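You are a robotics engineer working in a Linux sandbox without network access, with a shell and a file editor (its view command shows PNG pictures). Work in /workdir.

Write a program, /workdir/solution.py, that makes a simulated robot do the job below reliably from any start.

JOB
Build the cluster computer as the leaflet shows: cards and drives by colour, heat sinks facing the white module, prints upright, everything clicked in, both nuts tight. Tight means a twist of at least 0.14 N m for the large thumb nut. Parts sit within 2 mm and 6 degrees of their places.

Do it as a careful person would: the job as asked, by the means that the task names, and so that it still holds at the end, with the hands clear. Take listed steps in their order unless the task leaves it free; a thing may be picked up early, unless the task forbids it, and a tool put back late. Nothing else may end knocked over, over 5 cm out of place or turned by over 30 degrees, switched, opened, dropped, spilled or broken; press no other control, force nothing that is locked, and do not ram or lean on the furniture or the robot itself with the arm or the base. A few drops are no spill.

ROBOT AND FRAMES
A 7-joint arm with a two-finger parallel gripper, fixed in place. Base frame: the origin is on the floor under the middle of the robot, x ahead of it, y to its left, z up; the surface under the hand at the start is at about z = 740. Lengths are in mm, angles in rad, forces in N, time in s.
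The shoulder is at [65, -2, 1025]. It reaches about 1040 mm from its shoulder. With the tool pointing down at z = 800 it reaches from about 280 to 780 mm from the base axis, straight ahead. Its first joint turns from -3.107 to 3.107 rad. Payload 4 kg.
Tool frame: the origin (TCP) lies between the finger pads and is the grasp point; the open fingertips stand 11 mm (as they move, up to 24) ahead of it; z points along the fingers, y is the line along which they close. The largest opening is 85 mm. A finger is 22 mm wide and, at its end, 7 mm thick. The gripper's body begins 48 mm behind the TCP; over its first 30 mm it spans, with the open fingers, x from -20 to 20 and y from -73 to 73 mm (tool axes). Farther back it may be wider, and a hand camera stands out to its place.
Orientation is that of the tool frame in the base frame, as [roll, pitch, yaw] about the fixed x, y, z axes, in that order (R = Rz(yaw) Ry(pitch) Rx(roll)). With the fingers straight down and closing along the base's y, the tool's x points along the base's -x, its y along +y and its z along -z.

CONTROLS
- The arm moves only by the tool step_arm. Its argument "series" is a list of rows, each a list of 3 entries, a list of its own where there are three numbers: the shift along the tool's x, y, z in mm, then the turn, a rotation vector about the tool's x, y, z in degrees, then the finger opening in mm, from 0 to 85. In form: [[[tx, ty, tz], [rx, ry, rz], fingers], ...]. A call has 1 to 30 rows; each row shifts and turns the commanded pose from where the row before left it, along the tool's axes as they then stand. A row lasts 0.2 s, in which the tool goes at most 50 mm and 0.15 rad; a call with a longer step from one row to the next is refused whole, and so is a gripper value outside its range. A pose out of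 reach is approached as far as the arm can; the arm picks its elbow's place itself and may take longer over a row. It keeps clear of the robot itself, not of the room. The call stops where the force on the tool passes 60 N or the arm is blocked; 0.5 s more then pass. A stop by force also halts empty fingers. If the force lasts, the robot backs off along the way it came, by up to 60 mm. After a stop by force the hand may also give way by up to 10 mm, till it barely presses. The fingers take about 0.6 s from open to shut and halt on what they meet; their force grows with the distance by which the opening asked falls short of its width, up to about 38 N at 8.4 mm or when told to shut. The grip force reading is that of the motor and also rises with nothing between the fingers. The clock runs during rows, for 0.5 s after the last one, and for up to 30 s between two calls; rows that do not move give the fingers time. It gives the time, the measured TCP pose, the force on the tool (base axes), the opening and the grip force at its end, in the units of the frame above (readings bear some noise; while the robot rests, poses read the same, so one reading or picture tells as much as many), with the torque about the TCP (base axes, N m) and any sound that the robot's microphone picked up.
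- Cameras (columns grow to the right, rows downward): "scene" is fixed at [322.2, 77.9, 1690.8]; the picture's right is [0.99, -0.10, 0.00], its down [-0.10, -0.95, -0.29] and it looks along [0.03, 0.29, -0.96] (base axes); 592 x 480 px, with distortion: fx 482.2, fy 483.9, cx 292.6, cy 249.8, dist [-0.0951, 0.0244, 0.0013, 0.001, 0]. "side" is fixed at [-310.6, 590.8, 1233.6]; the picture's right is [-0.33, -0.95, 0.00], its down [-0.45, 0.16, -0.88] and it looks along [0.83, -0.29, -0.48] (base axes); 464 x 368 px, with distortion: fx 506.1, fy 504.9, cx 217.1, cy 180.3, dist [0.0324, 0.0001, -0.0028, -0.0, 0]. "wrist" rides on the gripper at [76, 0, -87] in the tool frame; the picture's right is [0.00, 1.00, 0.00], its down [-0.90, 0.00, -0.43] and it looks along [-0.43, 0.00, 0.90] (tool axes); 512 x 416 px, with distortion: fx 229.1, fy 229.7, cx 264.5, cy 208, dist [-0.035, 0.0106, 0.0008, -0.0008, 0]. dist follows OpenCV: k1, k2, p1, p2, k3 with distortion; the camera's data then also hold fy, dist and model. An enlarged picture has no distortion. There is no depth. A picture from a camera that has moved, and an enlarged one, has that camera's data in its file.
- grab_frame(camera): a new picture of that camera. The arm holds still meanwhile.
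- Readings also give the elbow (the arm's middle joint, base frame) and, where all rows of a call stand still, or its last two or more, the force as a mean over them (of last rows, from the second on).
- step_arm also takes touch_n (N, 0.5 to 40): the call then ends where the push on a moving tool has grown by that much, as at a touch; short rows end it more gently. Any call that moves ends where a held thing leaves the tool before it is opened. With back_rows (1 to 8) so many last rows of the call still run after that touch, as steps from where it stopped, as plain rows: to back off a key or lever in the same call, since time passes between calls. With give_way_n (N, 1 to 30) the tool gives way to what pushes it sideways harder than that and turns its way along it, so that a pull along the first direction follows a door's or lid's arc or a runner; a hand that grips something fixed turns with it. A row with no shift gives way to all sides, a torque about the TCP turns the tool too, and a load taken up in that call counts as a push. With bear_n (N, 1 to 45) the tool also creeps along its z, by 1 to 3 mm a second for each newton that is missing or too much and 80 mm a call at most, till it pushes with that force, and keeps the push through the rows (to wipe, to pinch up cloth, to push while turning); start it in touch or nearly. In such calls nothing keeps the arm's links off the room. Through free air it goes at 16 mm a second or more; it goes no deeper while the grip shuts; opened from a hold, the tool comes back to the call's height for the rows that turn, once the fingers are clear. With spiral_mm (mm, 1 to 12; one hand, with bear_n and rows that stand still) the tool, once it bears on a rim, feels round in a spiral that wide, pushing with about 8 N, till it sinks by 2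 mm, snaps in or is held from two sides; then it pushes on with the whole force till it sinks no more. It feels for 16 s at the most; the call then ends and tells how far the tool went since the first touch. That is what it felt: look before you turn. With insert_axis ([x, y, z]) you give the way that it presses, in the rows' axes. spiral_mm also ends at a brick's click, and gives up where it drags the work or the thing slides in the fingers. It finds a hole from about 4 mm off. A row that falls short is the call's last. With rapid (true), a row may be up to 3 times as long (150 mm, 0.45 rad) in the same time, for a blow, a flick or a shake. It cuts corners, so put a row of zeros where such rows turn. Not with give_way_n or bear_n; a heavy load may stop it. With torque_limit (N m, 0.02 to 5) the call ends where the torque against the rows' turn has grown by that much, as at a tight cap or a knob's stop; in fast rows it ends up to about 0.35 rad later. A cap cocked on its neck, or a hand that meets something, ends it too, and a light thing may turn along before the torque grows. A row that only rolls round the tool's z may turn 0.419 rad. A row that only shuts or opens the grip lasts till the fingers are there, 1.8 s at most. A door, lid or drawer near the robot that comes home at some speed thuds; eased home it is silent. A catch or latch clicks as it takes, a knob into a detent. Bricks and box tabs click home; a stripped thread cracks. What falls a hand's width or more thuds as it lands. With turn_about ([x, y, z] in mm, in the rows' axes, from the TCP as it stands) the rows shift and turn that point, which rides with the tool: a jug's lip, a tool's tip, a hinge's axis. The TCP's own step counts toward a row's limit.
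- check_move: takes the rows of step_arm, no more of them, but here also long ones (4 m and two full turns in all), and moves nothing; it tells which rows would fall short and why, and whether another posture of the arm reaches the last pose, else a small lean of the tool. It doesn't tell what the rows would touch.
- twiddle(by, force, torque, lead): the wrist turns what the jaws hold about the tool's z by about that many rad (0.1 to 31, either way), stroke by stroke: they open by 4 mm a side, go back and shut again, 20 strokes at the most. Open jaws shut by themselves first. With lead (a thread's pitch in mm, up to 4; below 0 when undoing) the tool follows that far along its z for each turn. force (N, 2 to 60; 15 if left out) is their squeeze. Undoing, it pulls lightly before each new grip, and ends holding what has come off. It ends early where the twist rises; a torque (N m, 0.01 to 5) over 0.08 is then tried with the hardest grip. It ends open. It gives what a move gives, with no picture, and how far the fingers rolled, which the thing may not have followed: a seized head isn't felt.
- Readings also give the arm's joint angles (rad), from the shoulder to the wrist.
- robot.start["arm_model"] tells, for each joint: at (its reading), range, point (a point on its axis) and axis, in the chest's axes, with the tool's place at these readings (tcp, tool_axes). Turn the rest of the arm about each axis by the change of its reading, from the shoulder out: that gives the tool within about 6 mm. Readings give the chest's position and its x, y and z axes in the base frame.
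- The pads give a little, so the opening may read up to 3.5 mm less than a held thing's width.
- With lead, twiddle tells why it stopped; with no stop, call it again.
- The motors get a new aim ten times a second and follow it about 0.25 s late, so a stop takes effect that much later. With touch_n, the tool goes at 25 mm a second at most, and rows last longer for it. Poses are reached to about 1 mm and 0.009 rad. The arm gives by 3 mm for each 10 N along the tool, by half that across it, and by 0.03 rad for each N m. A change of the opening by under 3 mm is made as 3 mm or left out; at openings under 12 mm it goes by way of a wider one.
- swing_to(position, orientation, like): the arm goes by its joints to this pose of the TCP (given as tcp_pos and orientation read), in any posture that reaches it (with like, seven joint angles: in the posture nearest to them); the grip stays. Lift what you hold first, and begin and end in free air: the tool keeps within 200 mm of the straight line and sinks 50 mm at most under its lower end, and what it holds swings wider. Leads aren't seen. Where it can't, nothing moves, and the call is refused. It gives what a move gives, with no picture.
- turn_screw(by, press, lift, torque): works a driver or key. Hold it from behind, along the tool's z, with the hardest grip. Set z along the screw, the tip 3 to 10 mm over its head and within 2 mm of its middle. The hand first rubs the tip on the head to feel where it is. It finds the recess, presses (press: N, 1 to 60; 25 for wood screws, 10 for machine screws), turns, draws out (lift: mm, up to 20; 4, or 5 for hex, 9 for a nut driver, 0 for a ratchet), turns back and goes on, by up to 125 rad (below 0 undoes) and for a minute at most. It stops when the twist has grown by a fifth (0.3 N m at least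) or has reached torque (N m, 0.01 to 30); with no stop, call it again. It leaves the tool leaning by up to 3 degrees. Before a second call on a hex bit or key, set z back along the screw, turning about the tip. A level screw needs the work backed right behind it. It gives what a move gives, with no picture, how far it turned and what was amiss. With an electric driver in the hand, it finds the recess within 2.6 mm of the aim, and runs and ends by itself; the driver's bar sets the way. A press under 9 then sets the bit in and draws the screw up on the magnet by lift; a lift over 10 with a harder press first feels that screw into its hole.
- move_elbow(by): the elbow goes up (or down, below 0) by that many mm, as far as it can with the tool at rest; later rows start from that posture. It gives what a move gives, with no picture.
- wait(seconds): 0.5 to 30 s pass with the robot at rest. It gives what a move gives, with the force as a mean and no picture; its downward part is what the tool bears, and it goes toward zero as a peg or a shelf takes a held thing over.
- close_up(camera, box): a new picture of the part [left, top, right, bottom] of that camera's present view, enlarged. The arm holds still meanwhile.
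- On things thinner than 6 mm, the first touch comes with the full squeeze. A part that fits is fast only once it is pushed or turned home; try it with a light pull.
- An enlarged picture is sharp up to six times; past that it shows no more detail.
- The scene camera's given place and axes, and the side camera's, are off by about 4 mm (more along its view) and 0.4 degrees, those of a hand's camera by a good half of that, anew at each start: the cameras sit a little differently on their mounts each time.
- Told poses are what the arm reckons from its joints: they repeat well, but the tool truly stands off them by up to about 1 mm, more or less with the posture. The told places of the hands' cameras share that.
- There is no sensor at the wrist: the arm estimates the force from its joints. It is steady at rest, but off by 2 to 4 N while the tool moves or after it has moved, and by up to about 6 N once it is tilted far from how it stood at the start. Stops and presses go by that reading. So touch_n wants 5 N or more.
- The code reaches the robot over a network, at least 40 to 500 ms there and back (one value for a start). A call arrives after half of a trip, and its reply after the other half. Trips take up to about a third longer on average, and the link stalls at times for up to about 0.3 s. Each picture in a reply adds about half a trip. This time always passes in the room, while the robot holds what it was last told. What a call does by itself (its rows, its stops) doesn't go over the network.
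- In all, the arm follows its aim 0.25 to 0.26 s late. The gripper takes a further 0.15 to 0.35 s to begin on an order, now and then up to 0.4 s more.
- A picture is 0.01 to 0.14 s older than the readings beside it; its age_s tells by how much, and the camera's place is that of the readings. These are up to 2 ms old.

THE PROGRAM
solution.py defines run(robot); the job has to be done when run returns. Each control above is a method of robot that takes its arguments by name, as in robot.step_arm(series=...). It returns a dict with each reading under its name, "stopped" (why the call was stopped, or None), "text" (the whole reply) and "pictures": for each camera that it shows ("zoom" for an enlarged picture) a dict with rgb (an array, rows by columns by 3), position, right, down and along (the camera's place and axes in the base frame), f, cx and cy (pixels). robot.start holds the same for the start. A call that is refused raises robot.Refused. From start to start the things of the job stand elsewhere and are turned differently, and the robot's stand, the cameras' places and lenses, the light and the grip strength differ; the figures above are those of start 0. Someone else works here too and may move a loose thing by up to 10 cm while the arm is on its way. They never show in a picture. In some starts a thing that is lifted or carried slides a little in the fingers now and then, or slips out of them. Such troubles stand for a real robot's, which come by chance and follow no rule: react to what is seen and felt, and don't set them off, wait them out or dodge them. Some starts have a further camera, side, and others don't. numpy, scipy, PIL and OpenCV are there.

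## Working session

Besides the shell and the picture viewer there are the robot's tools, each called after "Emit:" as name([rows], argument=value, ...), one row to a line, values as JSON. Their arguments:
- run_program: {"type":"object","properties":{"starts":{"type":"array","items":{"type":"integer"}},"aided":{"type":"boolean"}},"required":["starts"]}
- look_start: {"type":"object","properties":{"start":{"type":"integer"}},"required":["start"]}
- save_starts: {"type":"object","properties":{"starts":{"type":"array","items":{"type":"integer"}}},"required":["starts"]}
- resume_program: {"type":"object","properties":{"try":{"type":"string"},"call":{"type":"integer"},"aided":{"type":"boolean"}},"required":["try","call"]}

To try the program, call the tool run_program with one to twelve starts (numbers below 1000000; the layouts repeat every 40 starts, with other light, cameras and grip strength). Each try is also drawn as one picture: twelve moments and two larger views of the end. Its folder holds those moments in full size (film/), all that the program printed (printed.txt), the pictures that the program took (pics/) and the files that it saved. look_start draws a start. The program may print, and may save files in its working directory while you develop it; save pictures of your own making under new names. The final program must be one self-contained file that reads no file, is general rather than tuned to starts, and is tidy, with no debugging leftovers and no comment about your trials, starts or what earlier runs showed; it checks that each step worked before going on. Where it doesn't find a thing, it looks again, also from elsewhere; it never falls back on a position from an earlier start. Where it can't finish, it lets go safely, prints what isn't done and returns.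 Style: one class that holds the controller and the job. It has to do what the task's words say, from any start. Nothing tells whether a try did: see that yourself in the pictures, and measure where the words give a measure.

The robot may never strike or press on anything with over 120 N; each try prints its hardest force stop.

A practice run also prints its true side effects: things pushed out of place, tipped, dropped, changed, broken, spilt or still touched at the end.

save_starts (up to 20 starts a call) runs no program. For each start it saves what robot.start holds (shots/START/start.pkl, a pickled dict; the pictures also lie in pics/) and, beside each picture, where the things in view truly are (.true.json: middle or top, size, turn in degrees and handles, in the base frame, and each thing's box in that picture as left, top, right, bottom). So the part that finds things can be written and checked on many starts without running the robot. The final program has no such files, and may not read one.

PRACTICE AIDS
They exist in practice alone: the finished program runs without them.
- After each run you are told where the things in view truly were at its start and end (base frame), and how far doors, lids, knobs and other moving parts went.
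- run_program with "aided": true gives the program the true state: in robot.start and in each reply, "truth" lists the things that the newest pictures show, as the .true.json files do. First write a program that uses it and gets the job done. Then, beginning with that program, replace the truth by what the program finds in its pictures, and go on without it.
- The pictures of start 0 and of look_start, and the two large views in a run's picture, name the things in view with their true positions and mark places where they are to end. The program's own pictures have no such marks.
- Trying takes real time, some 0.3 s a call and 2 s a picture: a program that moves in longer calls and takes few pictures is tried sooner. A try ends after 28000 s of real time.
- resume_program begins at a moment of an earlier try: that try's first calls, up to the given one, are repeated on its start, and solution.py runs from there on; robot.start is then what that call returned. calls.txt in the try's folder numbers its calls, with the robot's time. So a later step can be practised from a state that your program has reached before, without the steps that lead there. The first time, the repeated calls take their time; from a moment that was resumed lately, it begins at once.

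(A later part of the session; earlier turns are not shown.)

```bash
cd /workdir; cat src/d_job.py
```

```text
# ---------------------------------------------------------------- the controller and the job

class Trouble(Exception):
    """A step that didn't work out."""


class Builder:
    """Moves the arm, looks through its cameras and builds the kit, one part after the other."""

    def __init__(self, robot):
        self.robot = robot
        self.table = 740.0
        self.chassis = None
        self.chassis_shape = chassis_shape()
        self.parts = kit()
        self.obstacles = []
        self.held = None
        self.in_hand = None
        self.sightings = []
        self.camera_error = np.eye(4)
        self.bias = np.zeros(3)
        self.mat = None
        self.note(robot.start)
        self.gap = min(85.0, robot.start['finger_gap'])
        wrist = robot.start['pictures']['wrist']
        self.mount = inv(self.tool) @ self.camera_pose(wrist)
        self.lens = self.view_of(wrist)

    # ------------------------------------------------------------ moving

    def note(self, reply):
        """Takes in the readings of a reply."""
        self.state = reply
        self.tool = pose(reply['tcp_pos'] + self.bias, Rotation.from_euler('xyz', reply['orientation']).as_matrix())

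    def move(self, *goals, stride=45.0, pause=0, **options):
        """Leads the tool through poses; tells whether it got to the last one."""
        poses = [self.tool]
        for goal in goals:
            poses += path(poses[-1], goal, stride)
        poses += [poses[-1]] * pause
        steps = [offset(a, b) for a, b in zip(poses, poses[1:])]
        rows = [[step[:3].tolist(), np.degrees(step[3:]).tolist(), float(self.gap)] for step in steps]
        for first in range(0, len(rows), 30):
            self.note(self.robot.step_arm(series=rows[first:first + 30], **options))
            miss = offset(poses[min(first + 30, len(rows))], self.tool)
            if self.state['stopped'] or norm(miss[:3]) > 8 or norm(miss[3:]) > 0.05:
                return False
        return True

    def nudge(self, goal, **options):
        """A fine move; it leaves out a turn that is too small for the arm to make."""
        if norm(offset(self.tool, goal)[3:]) < 0.009:
            point = self.in_hand[:3, 3] if self.held else np.zeros(3)
            goal = pose(apply(goal, point) - apply(self.tool, point)) @ self.tool
        return self.move(goal, **options)

    def set_gap(self, gap):
        self.gap = gap
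        self.move(pause=1)

    def aloft(self, tool):
        """The pose over a given one at which the hand and its load pass over everything on the table."""
        tops = [apply(at, body.corners)[:, 2].max() for body, at in self.surroundings(tall=False)]
        lowest = apply(tool, hand_shape(85).corners)[:, 2].min()
        if self.held:
            lowest = min(lowest, apply(tool @ self.in_hand, self.held.shape.corners)[:, 2].min())
        rise = max(tops + [self.table + 100]) + 20 - lowest
        return drawn_in(tool @ pose(-max(rise, 0) / max(-tool[2, 2], 0.6) * Z))

    def travel(self, goal):
        """Goes to a pose by way of free air."""
        step = offset(self.tool, goal)
        short = norm(step[:3]) < 40 and norm(step[3:]) < 0.3
        if not self.move(*([] if short else [self.aloft(self.tool), self.aloft(goal)]), goal):
            raise Trouble('the arm was held up on its way')

    # ------------------------------------------------------------ looking

    @staticmethod
    def camera_pose(picture):
        axes = np.c_[picture['right'], picture['down'], picture['along']]
        return pose(picture['position'], Rotation.from_matrix(axes).as_matrix())

    def view_of(self, picture):
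        return SimpleNamespace(camera=self.camera_pose(picture), f=picture['f'], cover=[], rgb=picture['rgb'],
                               maps={}, mat=self.mat,
                               centre=np.array([picture['cx'], picture['cy']]),
                               image=cv2.GaussianBlur(picture['rgb'].astype(np.float32), (0, 0), 1.0))

    def look(self, points):
        """An enlarged picture from the wrist that shows these points."""
        self.lens.camera = self.tool @ self.mount
        size = np.array(self.lens.image.shape[1::-1])
        pixels = np.clip(project(self.lens, points), 0, size)
        middle, half = (pixels.max(0) + pixels.min(0)) / 2, np.maximum(np.ptp(pixels, axis=0) / 2 + 6, size / 12)
        return self.enlarge(np.r_[np.clip(middle - half, 0, size - 40), np.clip(middle + half, 40, size)])

    def look_round(self):
        """Two enlarged pictures that show all that the wrist camera sees past the fingers."""
        size = np.tile(self.lens.image.shape[1::-1], 2)
        return [self.enlarge(size * box) for box in ((0, 0, 0.57, 0.57), (0.43, 0, 1, 0.57))]

    def enlarge(self, box):
        reply = self.robot.close_up(camera='wrist', box=[int(value) for value in box])
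        view = self.view_of(reply['pictures']['zoom'])
        view.told = view.camera
        self.reckon(view.told)
        view.tool = self.tool
        view.camera = view.told @ self.camera_error
        view.cover = [(hand_shape(round(min(self.state['finger_gap'], 85)), False), self.tool)]
        return view

    def reckon(self, camera):
        """Reconciles the tool's readings with the told places of the wrist camera, which are steadier."""
        self.sightings.append((self.tool[:3, :3], camera[:3, 3] - self.state['tcp_pos'],
                               self.tool[:3, :3].T @ camera[:3, :3]))
        turns, gaps, mounts = map(np.array, zip(*self.sightings))
        terms = np.vstack([np.c_[turn, np.eye(3)] for turn in turns] + [0.2 * np.eye(6)[:3]])
        solution = np.linalg.lstsq(terms, np.r_[gaps.ravel(), 0.2 * CAMERA_MOUNT], rcond=None)[0]
        self.mount, self.bias = pose(solution[:3], Rotation.from_matrix(mounts.mean(0)).as_matrix()), solution[3:]
        self.tool = camera @ inv(self.mount)

    def viewpoint(self, target, yaw, height):
        """The upright tool pose from which the camera, this high over a point, has it well clear of the fingers."""
        tool = pointing_down((0, 0, 0), yaw)
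        tool[:3, 3] = target + height * Z - apply(tool @ self.mount, (0, 0, 0)) + 0.15 * height * tool[:3, 0]
        return leaned(tool, target)

    def surroundings(self, apart_from=None, tall=True):
        """The known things on the table, each as a shape and its pose."""
        things = [(part.shape, part.at) for part in self.parts
                  if part.at is not None and part is not apart_from and part is not self.held]
        if self.chassis is not None:
            things.append((self.chassis_shape, self.chassis))
        return things + (self.obstacles if tall else [])

    def calibrate(self):
        """Measures the chassis from several sides, and with it how the wrist camera sits on its mount."""
        centre = apply(self.chassis, (0, 10, 10))
        outward = np.arctan2(*(centre - SHOULDER)[1::-1])
        views = []
        for twist, height in ((-2.0, 230), (-0.7, 290), (0.7, 230), (2.0, 290)):
            self.travel(self.viewpoint(centre, outward + twist, height))
            views.append(self.look(apply(self.chassis, self.chassis_shape.corners * 1.1)))
            if len(views) == 1:
                self.chassis = fit(self.chassis_shape, self.chassis, views, (), (10, 10, 1, 0.001, 0.001, 0.1),
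                                   widths=(6, 3, 1.5, 0.8)).at
        stiffness = np.diag(np.array([20, 20, 0.5, 1e-4, 1e-4, 0.1, 3, 3, 3, 0.005, 0.005, 0.005]) ** -2.0)
        start, step = pose(np.r_[self.chassis[:2, 3], self.table], heading(self.chassis) * Z), np.zeros(12)
        for width in (2.5, 1.5, 0.8, 0.5, 0.3):
            searches = [edge_search(self.chassis_shape, self.chassis, view, (), 3 * width) for view in views]
            for _ in range(4):
                normal, pull = stiffness.copy(), -stiffness @ step
                for found in filter(None, searches):
                    error, trust = edge_errors(found, self.chassis, width)
                    slopes = np.c_[edge_slopes(found, self.chassis, self.chassis),
                                   -edge_slopes(found, self.chassis, found.view.camera)]
                    normal += (slopes.T * trust * 0.15 / width) @ slopes
                    pull += (slopes.T * trust * 0.15 / width) @ error
                step += np.linalg.solve(normal, pull)
                self.chassis, self.camera_error = moved(start, step[:6]), moved(np.eye(4), step[6:])
                for view in views:
                    view.camera = view.told @ self.camera_error
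        self.table, self.mat = self.chassis[2, 3], mat_tone(views)
        return views

    # ------------------------------------------------------------ choosing a grip

    def strain(self, tool, gap, others, lift):
        """How awkward a tool pose is: infinite if it is out of reach or the hand has no room there."""
        if not (in_reach(tool) and in_reach(raised(tool, lift))):
            return np.inf
        hand = hand_shape(round(gap))
        if apply(tool, hand.corners)[:, 2].min() < self.table + 0.5:
            return np.inf
        room = min(clearance(hand, tool @ pose(-back * Z), others, 8.0) for back in (0, 25))
        if room < 0.5:
            return np.inf
        return (8 - room) / 8 + 2 * lean(tool) + max(0, abs(posture(tool)[5]) - 2.2)

    def best_pose(self, part, at, hold, spare, lift):
        """The least awkward pose for holding a part that lies at a place, and how awkward it is."""
        others = self.surroundings(apart_from=part)
        choices = [at @ pose(turn=2 * np.pi * turn / part.turns * Z) for turn in range(part.turns)]
        choices.sort(key=lambda choice: abs(posture(choice @ hold.tool)[5] - posture(self.tool)[5]))
        best = (np.inf, None)
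        for rank, choice in enumerate(choices):
            if best[0] > 0.05 * rank:
                cost = 0.05 * rank + self.strain(choice @ hold.tool, hold.width + spare, others, lift)
                best = min(best, (cost, choice), key=lambda pair: pair[0])
        return best

    def plan(self, part, target):
        """The best hold for bringing a part to a target, with its poses at both ends; None if there is none."""
        best, least = None, np.inf
        for hold in sorted(part.holds, key=lambda hold: hold.cost):
            if hold.cost >= least:
                break
            taking, source = self.best_pose(part, part.at, hold, 10, part.stand + 15)
            if hold.cost + taking < least:
                leaving, goal = self.best_pose(part, target, hold, 6, part.entry + 10)
                if hold.cost + taking + leaving < least:
                    best, least = SimpleNamespace(hold=hold, source=source, goal=goal), hold.cost + taking + leaving
        return best

    # ------------------------------------------------------------ taking a part

    def measure(self, part, views, spread=5.0):
        """Refines the pose of a loose part."""
        tilt = 0.1 if part.name == 'backplane' else 0.005
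        found = fit(part.shape, part.at, views, self.surroundings(apart_from=part),
                    (spread, spread, 0.5 + 30 * tilt, tilt, tilt, 0.03 * spread if part.turns < 12 else 1e-4),
                    widths=(spread / 2, spread / 4, 0.5, 0.3))
        part.at = found.at
        return found

    def take(self, part, target):
        """Picks a part up in a way that suits its target; gives the pose that it is to have there."""
        plan = self.plan(part, target)
        if plan is None:
            raise Trouble(f'there is no room to take the {part.name}')
        part.at, hold = plan.source, plan.hold
        self.gap = 85.0
        self.travel(drawn_in(part.at @ hold.tool @ pose(-55 * Z)))
        views = [self.look(apply(part.at, part.shape.corners * 1.2))]
        found = self.measure(part, views)
        if found.support < 0.4 or colour_match(part.shape, part.at, views) < 0.3:
            self.travel(self.viewpoint(part.at[:3, 3], heading(self.tool), 330))
            part.at = search(part, [pose(part.stand * Z)], self.look_round(), np.r_[part.at[:2, 3], self.table], 130,
                             self.surroundings(apart_from=part)).at
            return self.take(part, target)
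        self.gap = min(85.0, hold.width + 10)
        grasp = part.at @ hold.tool
        self.move(grasp @ pose(-35 * Z), pause=2)
        if not self.nudge(grasp, touch_n=8):
            raise Trouble(f'the fingers met something by the {part.name}')
        views.append(self.look(apply(part.at, part.shape.corners * 1.1)))
        self.measure(part, views, 1.5)
        self.set_gap(0.0)
        if abs(self.state['finger_gap'] - hold.width + 1.5) > 3:
            raise Trouble(f'the fingers missed the {part.name}')
        self.held, self.hold = part, hold
        step = offset(hold.tool, inv(part.at) @ self.tool) * (1, 0, 1, 0, 1, 0)
        self.in_hand = inv(moved(hold.tool, step))
        self.move(raised(self.tool, part.stand + 15), stride=10)
        return plan.goal

    def feel(self, view, spread=2.0):
        """Measures how the held part sits between the fingers."""
        frame = view.tool @ pose(15 * Z)
        found = fit(self.held.shape, view.tool @ self.in_hand, [view], (),
                    (spread, 0.7, spread, 0.01, 0.04 * spread, 0.01), frame, widths=(spread, spread / 2, 0.5, 0.3))
        self.in_hand = inv(view.tool) @ found.at
        return found

    # ------------------------------------------------------------ building a part in

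    def assembly(self):
        """The chassis with all that is built into it, as one shape."""
        return joined([(self.chassis_shape, np.eye(4))] + [(part.shape, part.seat) for part in self.parts if part.done])

    def sight(self, seat):
        """Measures the held part and its seat in one picture; gives the tool pose that has the part seated."""
        part = self.held
        points = np.vstack([apply(at, part.shape.corners * 1.1) for at in (self.tool @ self.in_hand, self.chassis @ seat)])
        view = self.look(np.vstack([points, apply(self.chassis @ seat, 25 * np.array([X, Y, -X, -Y]))]))
        held = self.feel(view, 1.0)
        found = fit(self.assembly(), self.chassis, [view], [(part.shape, held.at)], (1, 1, 0.3, 0.002, 0.002, 0.005),
                    self.chassis @ seat, widths=(1.0, 0.5, 0.3))
        self.chassis = pose(np.r_[(found.at + self.chassis)[:2, 3] / 2, self.table], heading(found.at + self.chassis) * Z)
        for other in self.parts:
            if other.done:
                other.at = self.chassis @ other.seat
        return found.at @ seat @ inv(self.in_hand)

    def short_of(self, seated):
        """How far the held part is from its seat: sideways, and in height."""
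        step = (self.tool @ self.in_hand - seated @ self.in_hand)[:3, 3]
        return norm(step[:2]), step[2]

    def push(self, force):
        """Pushes straight down up to a force; tells whether a click was heard."""
        self.move(raised(self.tool, -0.6 * force - 12), stride=2, touch_n=force)
        return self.heard_click()

    def feel_in(self, force, width):
        """Feels round for the opening under the held part, then pushes; tells whether a click was heard."""
        self.move(pause=5, bear_n=force, spiral_mm=width, insert_axis=(self.tool[:3, :3].T @ -Z).tolist())
        return self.heard_click()

    def heard_click(self):
        return any(line.startswith('heard') and ('snap' in line or 'click' in line)
                   for line in self.state['text'].splitlines())

    def line_up(self, seat, height):
        """Brings the held part exactly over its seat; gives the tool pose that has it seated."""
        seated = self.sight(seat)
        for _ in range(3):
            self.nudge(raised(seated, height), stride=15)
            seated = self.sight(seat)
            if self.short_of(seated)[0] < 0.6:
                break
        return seated

    def insert(self, seat):
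        """Sets the held part into its seat; tells whether it clicked."""
        part = self.held
        self.travel(raised(self.chassis @ seat, part.entry + 15) @ inv(self.in_hand))
        seated = self.line_up(seat, part.entry + 3)
        self.move(raised(self.tool, -part.entry - 12), touch_n=8, stride=5)
        clicked = self.heard_click()
        seated = self.sight(seat)
        if part.name == 'nut':
            return False
        if self.short_of(seated)[1] > 6.5:
            clicked |= self.feel_in(10, 2.5)
            seated = self.sight(seat)
        for force in (10, 13, 16, 19):
            if not clicked:
                clicked |= self.push(force)
        self.sight(seat)
        return clicked

    def let_go(self):
        """Opens the fingers and draws them back."""
        self.set_gap(min(85.0, self.hold.width + 6))
        self.held = None
        clear = drawn_in(self.tool @ pose(-45 * Z))
        self.move(clear) or self.move(clear)

    def press_home(self, part):
        """Presses on a part that stands in its seat; tells whether it clicked."""
        top = part.shape.corners[:, 2].max()
        spot = apply(part.at, (13 if part.name == 'backplane' else 0, 0, top))
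        tool = pointing_down(spot + finger_reach(0) * Z, heading(self.tool))
        self.gap = 0.0
        self.move(raised(tool, 12), pause=3)
        self.move(raised(tool, -6), touch_n=8, stride=5)
        clicked = self.heard_click() | self.push(35)
        self.move(raised(tool, 30)) or self.move(raised(tool, 30))
        return clicked
```

```bash
cd /workdir; cat w/devlog.py; cat w/mk.sh; cat w/brief.sh; cat w/dev.py; cat w/td.py; cat w/tl.py
```

```text
# ===== development only
import time, pickle, os, traceback
np.set_printoptions(suppress=True, precision=2, linewidth=200)
START = int(os.getcwd().split('start')[-1]) if 'start' in os.getcwd() else 0
LOG = open('log.txt', 'w'); T0 = time.time(); CNT = SimpleNamespace(call=0, pic=0, fit=0)
def log(*a): print(*a, file=LOG, flush=True)
def deg(v): return np.round(np.asarray(v) * [1, 1, 1, 57.3, 57.3, 57.3], 2)
def pp(f): return np.r_[f[:3, 3], np.degrees([heading(f), np.arccos(min(1, abs(f[2, 2])))])].round(1)
def extra(st):
    known = ('clock', 'tcp_pos', 'orientation', 'force', 'wrist_torque', 'finger_gap', 'grasp_force', 'joint', 'elbow', 'chest', 'mean force')
    return ' | '.join(l for l in st['text'].split('\n') if not l.startswith(known))
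class Spy:
    def __init__(s, r): s.r = r; s.start = r.start; s.Refused = r.Refused
    def __getattr__(s, n):
        def f(**k):
            CNT.call += 1; out = getattr(s.r, n)(**k)
            if n not in ('close_up', 'grab_frame', 'step_arm'): log(f'  #{CNT.call}', n, {a: b for a, b in k.items() if a != 'series'}, out.get('tcp_pos'), 'F', out.get('force'), 'T', out.get('wrist_torque'), out.get('finger_gap'), f"t={out.get('clock')}", out.get('stopped') or '', extra(out))
            elif n == 'step_arm' and extra(out): log(f'  #{CNT.call} says', extra(out).replace('the force on the tool changed by as much as was asked; the commanded pose now lies on the row\'s line, as far along as the tool got', 'touch'))
            if 'truth' in out: s.truth = {t['name'] + str(t['centre'][:2]): t for t in out['truth']}
            return out
        return f
_fit = fit
def overlay(v, items, others=()):
    im = np.clip(v.rgb * 1.25, 0, 255).astype(np.uint8)
    for th, at, col in items:
        pl = edges_in_view(th, at, v, others)[0]
        for p in project(v, apply(at, pl)): cv2.circle(im, (int(p[0] * 16), int(p[1] * 16)), 13, col, -1, cv2.LINE_AA, 4)
    return im
QUIET = [0]
def fit(thing, at, views, others, spread, frame=None, **k):
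    r = _fit(thing, at, views, others, spread, frame, **k)
    if QUIET[0]: return r
    import sys
    who = sys._getframe(1).f_code.co_name; v = views[-1]
    if who not in ('settle',): log(f'    fit[{who}] pic{getattr(v, "n", "?")} step', deg(r.step), f'sup {r.support:.2f} n {r.seen:.0f} at', pp(r.at))
    if hasattr(v, 'n'):
        base = getattr(v, 'drawn', None); im = overlay(v, [(thing, r.at, (255, 0, 255) if base is None else (0, 255, 255))], others)
        if base is not None: im = np.where((im != np.clip(v.rgb * 1.25, 0, 255).astype(np.uint8)).any(2)[..., None], im, base)
        v.drawn = im; os.makedirs('ov', exist_ok=True); cv2.imwrite(f'ov/{v.n:03d}.jpg', im[..., ::-1])
    return r
class Dev(Builder):
    def __init__(s, robot, state=None):
        spy = Spy(robot)
        if state: spy.start = {**robot.start, 'pictures': pickle.load(open('/workdir/shots/0/start.pkl', 'rb'))['pictures']}
        Builder.__init__(s, spy)
        if state: s.load(f'/workdir/runs/{state}.pkl'); s.note(robot.start)
    def move(s, *goals, **k):
        goal = goals[-1] if goals else s.tool
        ok = Builder.move(s, *goals, **k)
        log(f'  #{CNT.call} move', pp(goal), 'miss', deg(offset(goal, s.tool)), k or '', 'F', s.state['force'], 'gap', s.state['finger_gap'], f"t={s.state['clock']}", '' if ok else 'STOP')
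        return ok
    def enlarge(s, *a, **k):
        v = Builder.enlarge(s, *a, **k); CNT.pic += 1; v.n = CNT.pic
        os.makedirs('views', exist_ok=True)
        pickle.dump(dict(n=v.n, camera=v.camera, told=v.told, f=v.f, centre=v.centre, rgb=v.rgb, tool=v.tool, gap=s.state['finger_gap'], chassis=s.chassis, in_hand=s.in_hand, held=s.held and s.held.name, parts=[(p.name, p.at, p.done) for p in s.parts]), open(f'views/{v.n:03d}.pkl', 'wb'))
        return v
    def save(s, tag):
        d = {k: v for k, v in vars(s).items() if k not in ('robot', 'parts', 'held', 'state', 'chassis_shape')}
        d['_parts'] = [{k: v for k, v in vars(p).items() if k in ('at', 'done')} for p in s.parts]
        d['_held'] = None if s.held is None else [p is s.held for p in s.parts].index(True)
        d['_call'] = CNT.call; pickle.dump(d, open(f'state_{tag}.pkl', 'wb')); log(f'== saved {tag} at call {CNT.call} t={s.state["clock"]} real {time.time() - T0:.0f} cpu {time.process_time():.0f}')
    def load(s, f):
        d = pickle.load(open(f, 'rb'))
        for p, q in zip(s.parts, d.pop('_parts')): vars(p).update(q)
        CNT.call = d.pop('_call', 134); h = d.pop('_held'); s.held = None if h is None else s.parts[h]
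        vars(s).update(d); s.state = s.robot.start
    def cheat(s, start):
        import sys; sys.path.insert(0, '/workdir/w'); from lay import things
        T = things(start % 40)
        for t in T:
            at = pose(np.r_[t['centre'][:2], t['foot_top_z'][0]], np.radians(t['yaw']) * Z); n = t['name'].split()
            if n[-1] == 'chassis': s.chassis = at @ pose(-10 * Y); continue
            for p in s.parts:
                if p.at is None and p.name.split()[-1] == n[-1] and (len(p.name.split()) == 1 or p.name.split()[0] == n[0]):
                    p.at = at @ pose(-2 * X) if n[-1] == 'card' else at @ pose(turn=np.pi * Z * (n[-1] == 'guide')); break
    def cheat0(s):
        s.cheat(0); N = {p.name: p for p in s.parts}
        N['blue card'].at = pose((245.5, 506.5, 744), np.radians(-42) * Z) @ pose(-2 * X); N['blue drive'].at = pose((593, 263, 745), np.radians(-42) * Z)
        for p, xy in zip([p for p in s.parts if p.name == 'nut'], ((567.5, 367.3), (614.5, 335.7))): p.at = pose(xy + (740,))
    def orbit(s, tag, heights=(210, 250, 210, 250)):
        centre = apply(s.chassis, (0, 10, 20)); outward = np.arctan2(*(centre - SHOULDER)[1::-1]); s.gap = 85
        for twist, h in zip((-2.0, -0.7, 0.7, 2.0), heights):
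            s.travel(s.viewpoint(centre, outward + twist, h)); v = s.look(apply(s.chassis, s.chassis_shape.corners * 1.05)); log('orbit', tag, v.n)
    def truths(s, word):
        out = s.robot.grab_frame(camera='scene')
        for t in out.get('truth', []):
            if word in t['name']: log('   TRUTH', t['name'], apply(inv(s.chassis), t['centre']).round(1), t['foot_top_z'], t['yaw'], t['tilt'])
    def simple(s, k):
        p = s.parts[k]; log('=====', k, p.name)
        goal = s.take(p, s.chassis @ p.seat); seat = inv(s.chassis) @ goal
        s.feel(s.look(apply(s.tool @ s.in_hand, p.shape.corners * 1.1)))
        clicked = s.insert(seat)
        if p.name == 'nut': s.save(f'nut{k}'); return
        s.let_go(); p.at = s.chassis @ p.seat; p.done = True; s.truths(p.name.split()[-1])
        s.save(str(k))
    def sight(s, seat):
        m = Builder.sight(s, seat); log('    sight miss', deg(offset(m @ s.in_hand, s.tool @ s.in_hand)), 'in hand', deg(offset(s.hold.tool, inv(s.in_hand)))); return m
    def plan(s, part, target):
        t0 = time.process_time(); r = Builder.plan(s, part, target)
        log('    plan', r and (r.hold.width, r.hold.tool[:3, 3], round(r.hold.cost, 2), posture(r.source @ r.hold.tool), posture(r.goal @ r.hold.tool)), f'{time.process_time() - t0:.1f}s'); return r
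#!/bin/bash
cat /workdir/src/[a-d]_*.py /workdir/w/devlog.py - > /workdir/solution.py
#!/bin/bash
# brief view of a log: parts, stops, sounds, sights
grep -E "=====|heard|sight miss|touch_n|spiral|first touch|TRUTH|Trouble|Error|==" "$1" | grep -v "says stopped in row [0-9]*: touch$" | sed -E "s/'insert_axis': \[[^]]*\]//; s/the commanded pose is now the measured one//; s/ +/ /g; s/move \[[^]]*\] //" | cut -c1-170
import sys,pickle,glob,json
sys.path.insert(0,'/workdir/w')
from show import tile
import numpy as np
np.set_printoptions(suppress=True,precision=2,linewidth=160)
for f in sorted(glob.glob('/workdir/src/[a-c]_*.py')): exec(compile(open(f).read(),f,'exec'))
def rawview(pic,gap=85,tool=None,fix=np.eye(4)):
    R=np.c_[pic['right'],pic['down'],pic['along']]; u,_,vt=np.linalg.svd(R)
    told=pose(pic['position'],u@vt)
    img=cv2.GaussianBlur(pic['rgb'].astype(np.float32),(0,0),1.0)
    v=SimpleNamespace(told=told,camera=told@fix,f=pic['f'],centre=np.array([pic['cx'],pic['cy']]),image=img,rgb=pic['rgb'],cover=[])
    if tool is not None: v.cover=[(hand_shape(gap,False),tool)]; v.tool=tool
    return v
def toolpose(r): return pose(r['tcp_pos'],Rotation.from_euler('xyz',r['orientation']).as_matrix())
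def ortho(v,at,xr,yr,z,s):
    xs=np.arange(xr[0],xr[1],1/s); ys=np.arange(yr[1],yr[0],-1/s)
    G=np.stack(list(np.meshgrid(xs,ys))+[np.full((len(ys),len(xs)),float(z))],-1)
    im=sample(v.rgb,project(v,apply(at,G))).copy()
    return im
def grid(im,xr,yr,s,step=10):
    o=im.copy()
    for x in np.arange(np.ceil(xr[0]/step)*step,xr[1],step): cv2.line(o,(int(round((x-xr[0])*s)),0),(int(round((x-xr[0])*s)),9999),(255,255,0) if x else (255,0,0),1)
    for y in np.arange(np.ceil(yr[0]/step)*step,yr[1],step): cv2.line(o,(0,int(round((yr[1]-y)*s))),(9999,int(round((yr[1]-y)*s))),(255,255,0) if y else (255,0,0),1)
    return cv2.addWeighted(o,0.25,im,0.75,0)
def draw(v,items,s=1,others=(),gain=1.0):
    im=cv2.resize(np.clip(v.rgb*gain,0,255).astype(np.uint8),None,fx=s,fy=s,interpolation=cv2.INTER_CUBIC)
    for th,at in items:
        pl,_,w,_=edges_in_view(th,at,v,[o for o in list(items)+list(others) if o[1] is not at])
        for p in (project(v,apply(at,pl))+0.5)*s-0.5: cv2.circle(im,(int(p[0]*16),int(p[1]*16)),14,(255,0,255),-1,cv2.LINE_AA,4)
    return im
def bundle(build,P,free,views,at,dofs=(0,1,5),fix=np.eye(4),fixfree=False,widths=(2,1.2,0.8,0.5,0.35,0.25,0.25),per_view=0,verbose=True,others=()):
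    """fit model params, pose, hand-eye (and small per-view shifts)"""
    P=dict(P); nv=len(views); pv=np.zeros((nv,6))
    def cams(fix,pv):
        for v,q in zip(views,pv): v.camera=moved(v.told@fix,q)
    for w in widths:
        cams(fix,pv); th=build(**P)
        F=[edge_search(th,at,v,others,3*w) for v in views]
        for it in range(3):
            cams(fix,pv); n00=len(th.edges); th=build(**P)
            if len(th.edges)!=n00: break
            A=[];b=[];W=[]
            ths=[build(**{**P,k:P[k]+1e-3}) for k in free] if it==0 else ths; th0=th if it==0 else th0
            for iv,f in enumerate(F):
                if f is None: continue
                def pl(t):
                    eye=apply(inv(at),f.view.camera[:3,3]); e=t.edges[f.number]
                    ax=e[:,:3]-e[:,9:10]*(e[:,3:6]+e[:,6:9]); ray=unit(eye-ax); a=(ray*e[:,3:6]).sum(1); bb=(ray*e[:,6:9]).sum(1)
                    out=np.where(((a>0)&(bb>0))[:,None],e[:,3:6]+e[:,6:9],abs(bb)[:,None]*e[:,3:6]+abs(a)[:,None]*e[:,6:9])
                    return ax+e[:,9:10]*unit(out)
                if len(th.edges)!=(n0:=getattr(f,'n0',len(th.edges))): continue
                f.n0=n0
                f.place=pl(th); p0=pl(th0)
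                e,t=edge_errors(f,at,w); J=edge_slopes(f,at,at)
                Jp=np.array([((pl(x)-p0)*J[:,:3]).sum(1)/1e-3 if len(x.edges)==n0 else 0*e for x in ths]).reshape(len(free),len(e)).T
                rel=inv(f.view.camera)@at; loc=apply(rel,f.place); push=J[:,:3]@rel[:3,:3].T
                Jc=-np.c_[push,np.cross(loc,push)]
                Jv=np.zeros((len(e),6*nv)); Jv[:,6*iv:6*iv+6]=Jc
                A.append(np.c_[J[:,list(dofs)],Jp,Jc,Jv]);b.append(e);W.append(t)
            if not A: break
            A=np.vstack(A);b=np.concatenate(b);W=np.concatenate(W)/max(w,0.3)**2
            nd,nf=len(dofs),len(free)
            pri=np.r_[np.full(nd,1e-4),np.full(nf,0.5),(1/np.array([3,3,3,.01,.01,.01])**2 if fixfree else np.full(6,1e12)),np.tile(1/np.array([per_view+1e-6]*3+[per_view/400+1e-9]*3)**2,nv)]
            cur=np.r_[np.zeros(nd+nf),offset(np.eye(4),fix)*fixfree,pv.ravel()]
            H=A.T@(A*W[:,None])+np.diag(pri); d=np.linalg.solve(H,A.T@(W*b)-pri*cur)
            s=np.zeros(6); s[list(dofs)]=d[:nd]; at=moved(at,s)
            for k,x in zip(free,d[nd:nd+nf]): P[k]+=x
            fix=moved(fix,d[nd+nf:nd+nf+6]); pv+=d[nd+nf+6:].reshape(nv,6)
    cams(fix,pv)
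    if verbose:
        sd=np.sqrt(np.diag(np.linalg.inv(H)))
        print('at',at[:3,3],np.degrees(Rotation.from_matrix(at[:3,:3]).as_euler('xyz')),'rms',np.sqrt((W*b*b).sum()/W.sum()).round(3),'trust',(W.mean()*max(w,.3)**2).round(2))
        print(' '.join(f'{k}={P[k]:.2f}' for k in free))
        if fixfree: print('fix',offset(np.eye(4),fix)*[1,1,1,57.3,57.3,57.3])
    return P,at,fix,pv
def loadview(run,n):
    d=pickle.load(open(glob.glob(f'/workdir/runs/{run:03d}_*/views/{n:03d}.pkl')[0],'rb'))
    v=SimpleNamespace(**d); v.image=cv2.GaussianBlur(v.rgb.astype(np.float32),(0,0),1.0); v.cover=[(hand_shape(round(min(v.gap,85)),False),v.tool)]
    return v
def loadviews(d,ns=None):
    out=[]
    for f in sorted(glob.glob(f'/workdir/runs/{d}/views/*.pkl')):
        if ns is not None and int(f[-7:-4]) not in ns: continue
        v=SimpleNamespace(**pickle.load(open(f,'rb'))); v.image=cv2.GaussianBlur(v.rgb.astype(np.float32),(0,0),1.0); v.cover=[(hand_shape(round(min(v.gap,85)),False),v.tool)]
        out.append(v)
    return out
from lay import things
def truth_parts(start):
    P=kit(); ch=None
    for t in things(start%40):
        at=pose(np.r_[t['centre'][:2],t['foot_top_z'][0]],np.radians(t['yaw'])*Z); n=t['name'].split()
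        if n[-1]=='chassis': ch=at@pose(-10*Y); continue
        for p in P:
            if p.at is None and p.name.split()[-1]==n[-1] and (len(p.name.split())==1 or p.name.split()[0]==n[0]):
                p.at=at@pose(-2*X) if n[-1]=='card' else at@pose(turn=np.pi*Z*(n[-1]=='guide')); p.tilt=t['tilt']
                if n[-1]=='backplane': p.at[2,3]=t['centre'][2]-6.3
                break
    return ch,P
def prep(V):
    m=mat_tone(V)
    for v in V: v.maps={}; v.mat=m
    return m
def sceneview(d):
    p=pickle.load(open(f'/workdir/runs/{d}/scene0.pkl','rb')); p=p.get('pictures',{'zoom':p})['zoom']; v=rawview(p); prep([v]); return v
exec(open('/workdir/w/dev.py').read())
import time
def prep(V):
    m=mat_tone(V)
    for v in V: v.maps={}; v.mat=m
    return m
for d in sys.argv[1:]:
    s=int(d.split('start')[1]); V=loadviews(d,range(7,15)); m=prep(V); ch=V[0].chassis; _,T=truth_parts(s)
    print('=====',d,m); P=kit(); known=[(chassis_shape(),ch)]; out=[]; t0=time.time()
    for p in sorted(P,key=lambda p:p.kind in('pillar','fan','drive')):
        r=search(p,[pose(p.stand*Z)],V,apply(ch,(0,20,0)),450,known)
        if r.at is None: out.append(f'{p.name}: NONE'); continue
        p.at=r.at; known.append((p.shape,r.at))
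        c=[(norm((t.at-r.at)[:2,3]),np.degrees(wrap(heading(r.at)-heading(t.at)))) for t in T if t.name==p.name and t.at is not None]
        e=min(c) if c else None
        out.append(f"{p.name}: {r.support:.2f}/{r.match:.2f} "+(f"e{e[0]:.1f} {e[1]:.0f}°" if e else str(apply(inv(ch),r.at[:3,3])[:2].round()))+(' BAD' if e and e[0]>3 else ''))
    print(' | '.join(out),f'{time.time()-t0:.1f}s')
    tile([draw(v,known) for v in V],4,out=f'/workdir/w/det{s}.png',scale=0.8)
exec(open('/workdir/w/dev.py').read())
import time; ims=[]
for s in (0,2,5,9,14,15):
    d=f'011_start{s}'; V=loadviews(d,range(7,15)); prep(V); ch=V[0].chassis; S=sceneview(d); t0=time.time()
    L=leaflets(V+[S],apply(ch,(0,20,0)))
    print(s,[(apply(inv(ch),at[:3,3]).round(),np.degrees(wrap(heading(at)-heading(ch))).round(1),np.degrees(np.arccos(at[2,2])).round(1)) for _,at in L],round(time.time()-t0,1))
    ims+=[cv2.resize(draw(v,L),(400,325),interpolation=cv2.INTER_AREA) for v in (S,V[2],V[3],V[5])]
tile(ims,4)
```

```bash
cd /workdir; cat w/lay.py; cat w/show.py; cat w/tp.py
```

```text
import json,glob,pickle,numpy as np
import cv2
def things(s):
    T=[]
    for c in ('scene','wrist','side'):
        try: L=json.load(open(f'/workdir/shots/{s}/pics/000_{c}.true.json'))['things']
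        except FileNotFoundError: continue
        for t in L:
            if not any(u['name']==t['name'] and u['centre']==t['centre'] for u in T): T.append(t)
    return T
if __name__=='__main__':
  names=set()
  for s in range(40):
    T=things(s); d=pickle.load(open(f'shots/{s}/start.pkl','rb'))
    for t in T: names.add((t['name'],tuple(t['size'])))
    ch=[t for t in T if t['name']=='cluster chassis']
    sc=d['pictures']['scene']
    print(s,len(T),ch[0]['centre'] if ch else None,ch[0]['yaw'] if ch else None,ch[0]['foot_top_z'] if ch else None,'tcp',d['tcp_pos'],d['orientation'],'chest',d['chest position'],np.round(d['chest axes'][0],2),'cam',sc['position'],sc['f'],list(d['pictures']),d['pictures']['wrist']['f'],d['pictures']['wrist']['rgb'].shape,sc['rgb'].shape)
  for n in sorted(names): print(n)
import pickle,sys,cv2,numpy as np
def tile(ims,cols,out='/workdir/w/m.png',scale=1.0,labels=None):
    ims=[cv2.resize(np.ascontiguousarray(i[...,::-1]),None,fx=scale,fy=scale,interpolation=cv2.INTER_AREA if scale<1 else cv2.INTER_CUBIC) for i in ims]
    h=max(i.shape[0] for i in ims);w=max(i.shape[1] for i in ims)
    M=np.zeros(((len(ims)+cols-1)//cols*h,cols*w,3),np.uint8)
    for k,i in enumerate(ims):
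        if labels: cv2.putText(i,str(labels[k]),(3,12),cv2.FONT_HERSHEY_SIMPLEX,0.45,(0,255,255),1)
        M[k//cols*h:k//cols*h+i.shape[0],k%cols*w:k%cols*w+i.shape[1]]=i
    cv2.imwrite(out,M)
exec(open('/workdir/w/dev.py').read()); exec(open('/workdir/src/d_job.py').read())
import time
for s in range(40):
    d=pickle.load(open(f'/workdir/shots/{s}/start.pkl','rb')); b=Builder(SimpleNamespace(start=d)); ch,P=truth_parts(s); b.chassis=ch; b.parts=P; out=[]
    for p in P:
        if p.at is None: continue
        if p.kind=='backplane' and p.tilt>3: out.append(f'bp tilt {p.tilt}')
        r=b.plan(p,ch@p.seat); o=p.at[:3,3]-SHOULDER
        if r is None: out.append(f'{p.name} NONE r={norm(o[:2]):.0f} yaw-bearing={np.degrees(wrap(heading(p.at)-np.arctan2(o[1],o[0]))):.0f} at {apply(inv(ch),p.at[:3,3])[:2].round()}')
        elif r.hold.cost>0: out.append(f'{p.name} c{r.hold.cost:.1f} lean{np.degrees(lean(r.source@r.hold.tool)):.0f}')
        p.at=ch@p.seat
    o=ch[:3,3]-SHOULDER; print(s,f'ch r={norm(o[:2]):.0f} rel={np.degrees(wrap(heading(ch)+np.pi/2-np.arctan2(o[1],o[0]))):.0f}',' | '.join(out),flush=True)
```

View /workdir/start0/pics/000_scene.png

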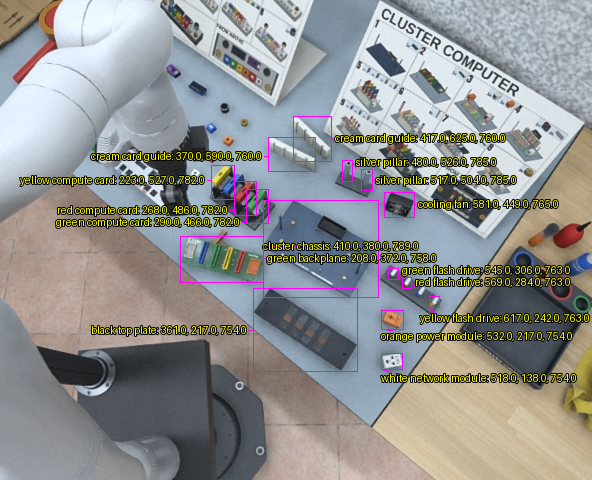

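View /workdir/w/det5.png

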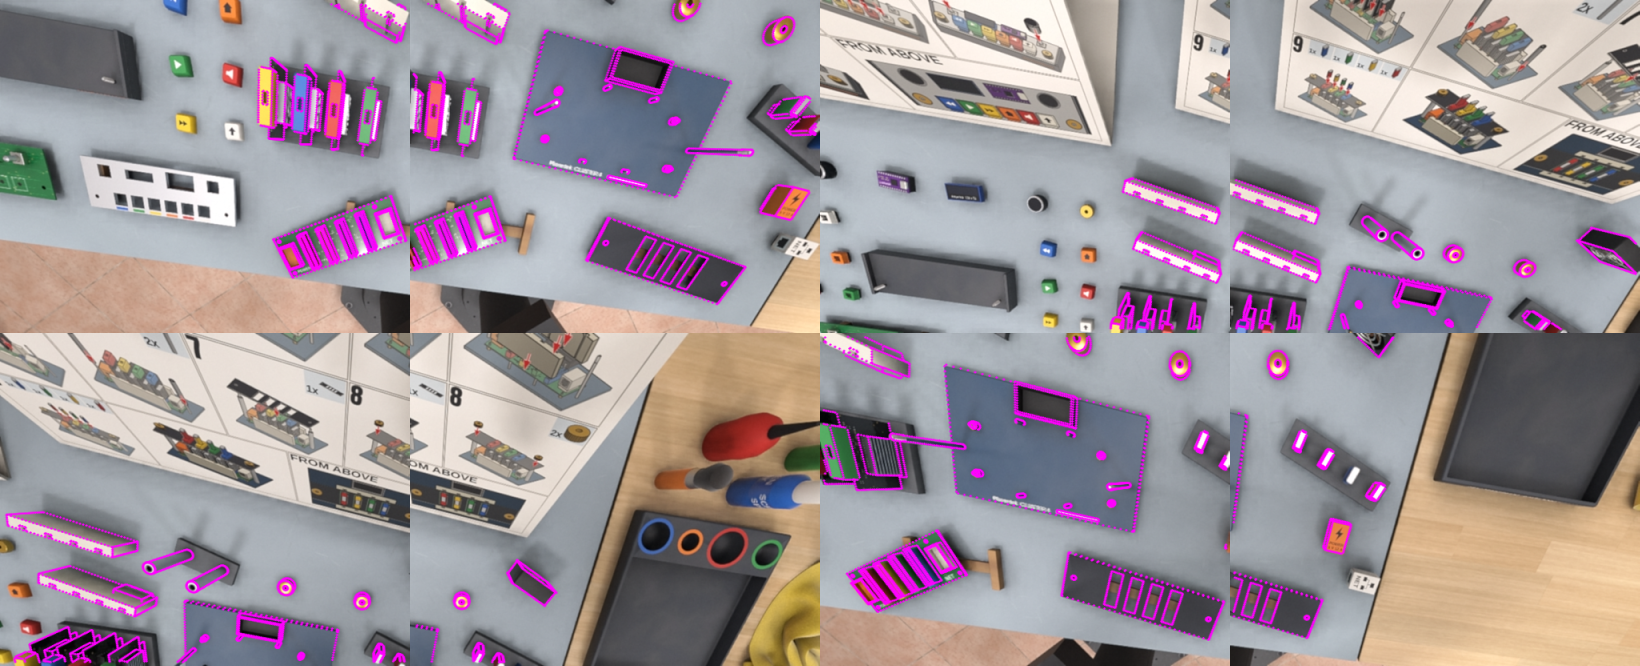

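```bash
cd /workdir; cut -c1-260 runs/017_start0/log.txt | head -60; tail -30 solution.py; ls runs/015_start0 runs/015_start80| head -60; grep -n "saved" runs/015_start0/log.txt
```

```text
  #354 twiddle {'by': 6.3, 'lead': 0.8, 'torque': 0.2} [333.1, 426.0, 857.4] F [0.8, 0.3, -0.6] T [-0.12, 0.31, 0.02] 30.4 t=535.4  fingers rolled: 6.301 | strokes: 3
clock: 535.4
tcp_pos: [333.1, 426.0, 857.4]
orientation: [-3.138, 0.063, -0.146]
force: [0.8, 0.3, -0.6]
mean force: [0.61, 0.22, -0.63]
wrist_torque: [-0.12, 0.31, 0.02]
finger_gap: 30.4
grasp_force: 0.0
joint angles: [1.103, 0.674, 0.229, 1.548, -0.241, 0.974, -0.927]
elbow: [183.9, 233.0, 1353.1]
chest position: [0.0, 0.1, 1024.9]
chest axes: [[1.0, 0.0, 0.0], [0.0, 1.0, 0.0], [0.0, 0.0, 1.0]]
fingers rolled: 6.301
strokes: 3
    fit[tw] pic1 step [-0.06 -0.71  3.78  0.    0.    0.  ] sup 0.71 n 65 at [332.8 426.4 832.8 -37.4   0. ]
NUT [-90.06  -0.71  92.78]
  #356 twiddle {'by': 31, 'lead': 0.8, 'torque': 0.2} [333.2, 425.6, 856.1] F [0.2, 1.3, -0.5] T [-0.19, 0.08, -0.05] 29.6 t=596.0  fingers rolled: 15.01 | strokes: 6
clock: 596.0
tcp_pos: [333.2, 425.6, 856.1]
orientation: [3.107, -0.043, -2.599]
force: [0.2, 1.3, -0.5]
mean force: [0.42, 1.32, -0.47]
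wrist_torque: [-0.19, 0.08, -0.05]
finger_gap: 29.6
grasp_force: 0.1
joint angles: [1.421, 0.775, 0.782, 1.564, -0.637, 1.105, -3.06]
elbow: [112.1, 293.1, 1322.0]
chest position: [0.0, 0.1, 1024.9]
chest axes: [[1.0, 0.0, 0.0], [0.0, 1.0, 0.0], [0.0, 0.0, 1.0]]
fingers rolled: 15.01
strokes: 6
    fit[tw] pic2 step [-0.67  0.22  0.21  0.   -0.    0.  ] sup 0.76 n 69 at [332.8 427.5 829.3 -37.4   0. ]
NUT [-90.67   0.22  89.21]
  #358 twiddle {'by': 31, 'lead': 0.8, 'torque': 0.2} [333.5, 425.6, 856.1] F [0.2, -0.3, -1.1] T [-0.06, 0.08, 0.0] 28.9 t=666.8  fingers rolled: 15.708 | strokes: 6
clock: 666.8
tcp_pos: [333.5, 425.6, 856.1]
orientation: [3.101, -0.039, -2.604]
force: [0.2, -0.3, -1.1]
mean force: [0.03, -0.27, -1.09]
wrist_torque: [-0.06, 0.08, 0.0]
finger_gap: 28.9
grasp_force: 0.1
joint angles: [1.426, 0.773, 0.789, 1.573, -0.648, 1.098, -3.056]
elbow: [109.9, 292.8, 1323.1]
chest position: [0.0, 0.1, 1024.9]
chest axes: [[1.0, 0.0, 0.0], [0.0, 1.0, 0.0], [0.0, 0.0, 1.0]]
fingers rolled: 15.708
strokes: 6
    fit[tw] pic3 step [-0.66 -0.11 -1.59  0.   -0.    0.  ] sup 0.77 n 69 at [332.6 427.3 827.5 -37.4   0. ]
NUT [-90.66  -0.11  87.41]
  #360 move [ 333.5  426.6  856.3 -149.2    3.2] miss [-0.02 -0.19 -0.19 -0.02  0.01  0.03] {'pause': 1} F [0.1, -0.3, -1.0] gap 25.6 t=668.2 
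  #361 move [ 336.1  425.7  901.4 -149.2    3.2] miss [ 0.58  0.07  0.15  0.   -0.11 -0.  ]  F [-1.5, 0.3, -0.4] gap 25.6 t=669.0 
===== 14 nut
    plan (19.6, array([ 0.  ,  0.  , 26.55]), 0.0, array([  0.54, 648.2 , 766.55,   0.  ,  -0.  ,   2.07]), array([  0.65, 523.49, 853.6 ,   0.  ,  -0.  ,   1.84])) 0.6s
  #362 says out of reach, approached as far as the arm can: row 5 (row 5: joint 6, 7 at its end (1 is at the shoulder); short by 23.0 mm and 0.087 rad)
  #362 move [614.5 335.7 821.5 150.    0. ] miss [175.   -18.35 -65.36  -0.06   1.85 -35.07]  F [-1.0, 0.0, -0.1] gap 85.2 t=672.4 STOP
Traceback (most recent call last):
  File "solution.py", line 1201, in run
    b.simple(14); p = b.parts[14]
def run(robot):
    b = Dev(robot, '015_start0/state_nut13')
    def tw(**k):
        r = b.robot.twiddle(**k); b.note(r); log(r['text']); b.gap = r['finger_gap']
        v = b.look(apply(b.chassis @ p.seat, p.shape.corners * 2)); f = fit(p.shape, raised(b.chassis @ p.seat, 2), [v], (), (1, 1, 3, 1e-3, 1e-3, 1e-4)); log('NUT', apply(inv(b.chassis), f.at[:3, 3]))
    try:
        p = b.parts[13]
        tw(by=6.3, lead=0.8, torque=0.2)
        tw(by=31, lead=0.8, torque=0.2)
        tw(by=31, lead=0.8, torque=0.2)
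        b.let_go(); p.at = b.chassis @ p.seat; p.done = True
        b.simple(14); p = b.parts[14]
        tw(by=31, lead=1.25, torque=0.25, force=25)
        tw(by=31, lead=1.25, torque=0.25, force=25)
        b.let_go(); p.at = b.chassis @ p.seat; p.done = True; b.save('14')
        for k in range(15, 19): b.simple(k)
        b.orbit('end', (260, 290, 260, 290))
    except Exception: log(traceback.format_exc())
runs/015_start0:
calls.txt
film
film.png
log.txt
ov
pics
printed.txt
solution.py
state_0.pkl
state_1.pkl
state_10.pkl
state_11.pkl
state_12.pkl
state_2.pkl
state_3.pkl
state_4.pkl
state_5.pkl
state_6.pkl
state_7.pkl
state_8.pkl
state_9.pkl
state_cal.pkl
state_nut13.pkl
views

runs/015_start80:
calls.txt
film
film.png
log.txt
ov
pics
printed.txt
solution.py
state_0.pkl
state_1.pkl
state_10.pkl
state_11.pkl
state_12.pkl
state_2.pkl
state_3.pkl
state_4.pkl
state_5.pkl
state_6.pkl
state_7.pkl
state_8.pkl
state_9.pkl
state_cal.pkl
state_nut13.pkl
views
6:== saved cal at call 9 t=17.4 real 16 cpu 1
48:== saved 0 at call 33 t=50.1 real 56 cpu 3
92:== saved 1 at call 57 t=90.5 real 112 cpu 4
132:== saved 2 at call 79 t=122.1 real 161 cpu 5
141:== saved 2 at call 87 t=133.3 real 173 cpu 5
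182:== saved 3 at call 110 t=165.3 real 222 cpu 6
223:== saved 4 at call 133 t=195.4 real 268 cpu 7
263:== saved 5 at call 156 t=223.7 real 314 cpu 8
272:== saved 5 at call 164 t=237.1 real 330 cpu 9
318:== saved 6 at call 188 t=284.6 real 432 cpu 10
363:== saved 7 at call 211 t=322.3 real 525 cpu 11
402:== saved 8 at call 231 t=355.7 real 604 cpu 12
441:== saved 9 at call 251 t=379.6 real 655 cpu 13
450:== saved 9 at call 259 t=391.2 real 669 cpu 13
495:== saved 10 at call 284 t=421.6 real 725 cpu 15
536:== saved 11 at call 307 t=453.2 real 782 cpu 15
576:== saved 12 at call 331 t=482.9 real 851 cpu 17
585:== saved 12 at call 339 t=498.9 real 866 cpu 17
609:== saved nut13 at call 353 t=512.8 real 886 cpu 18
```

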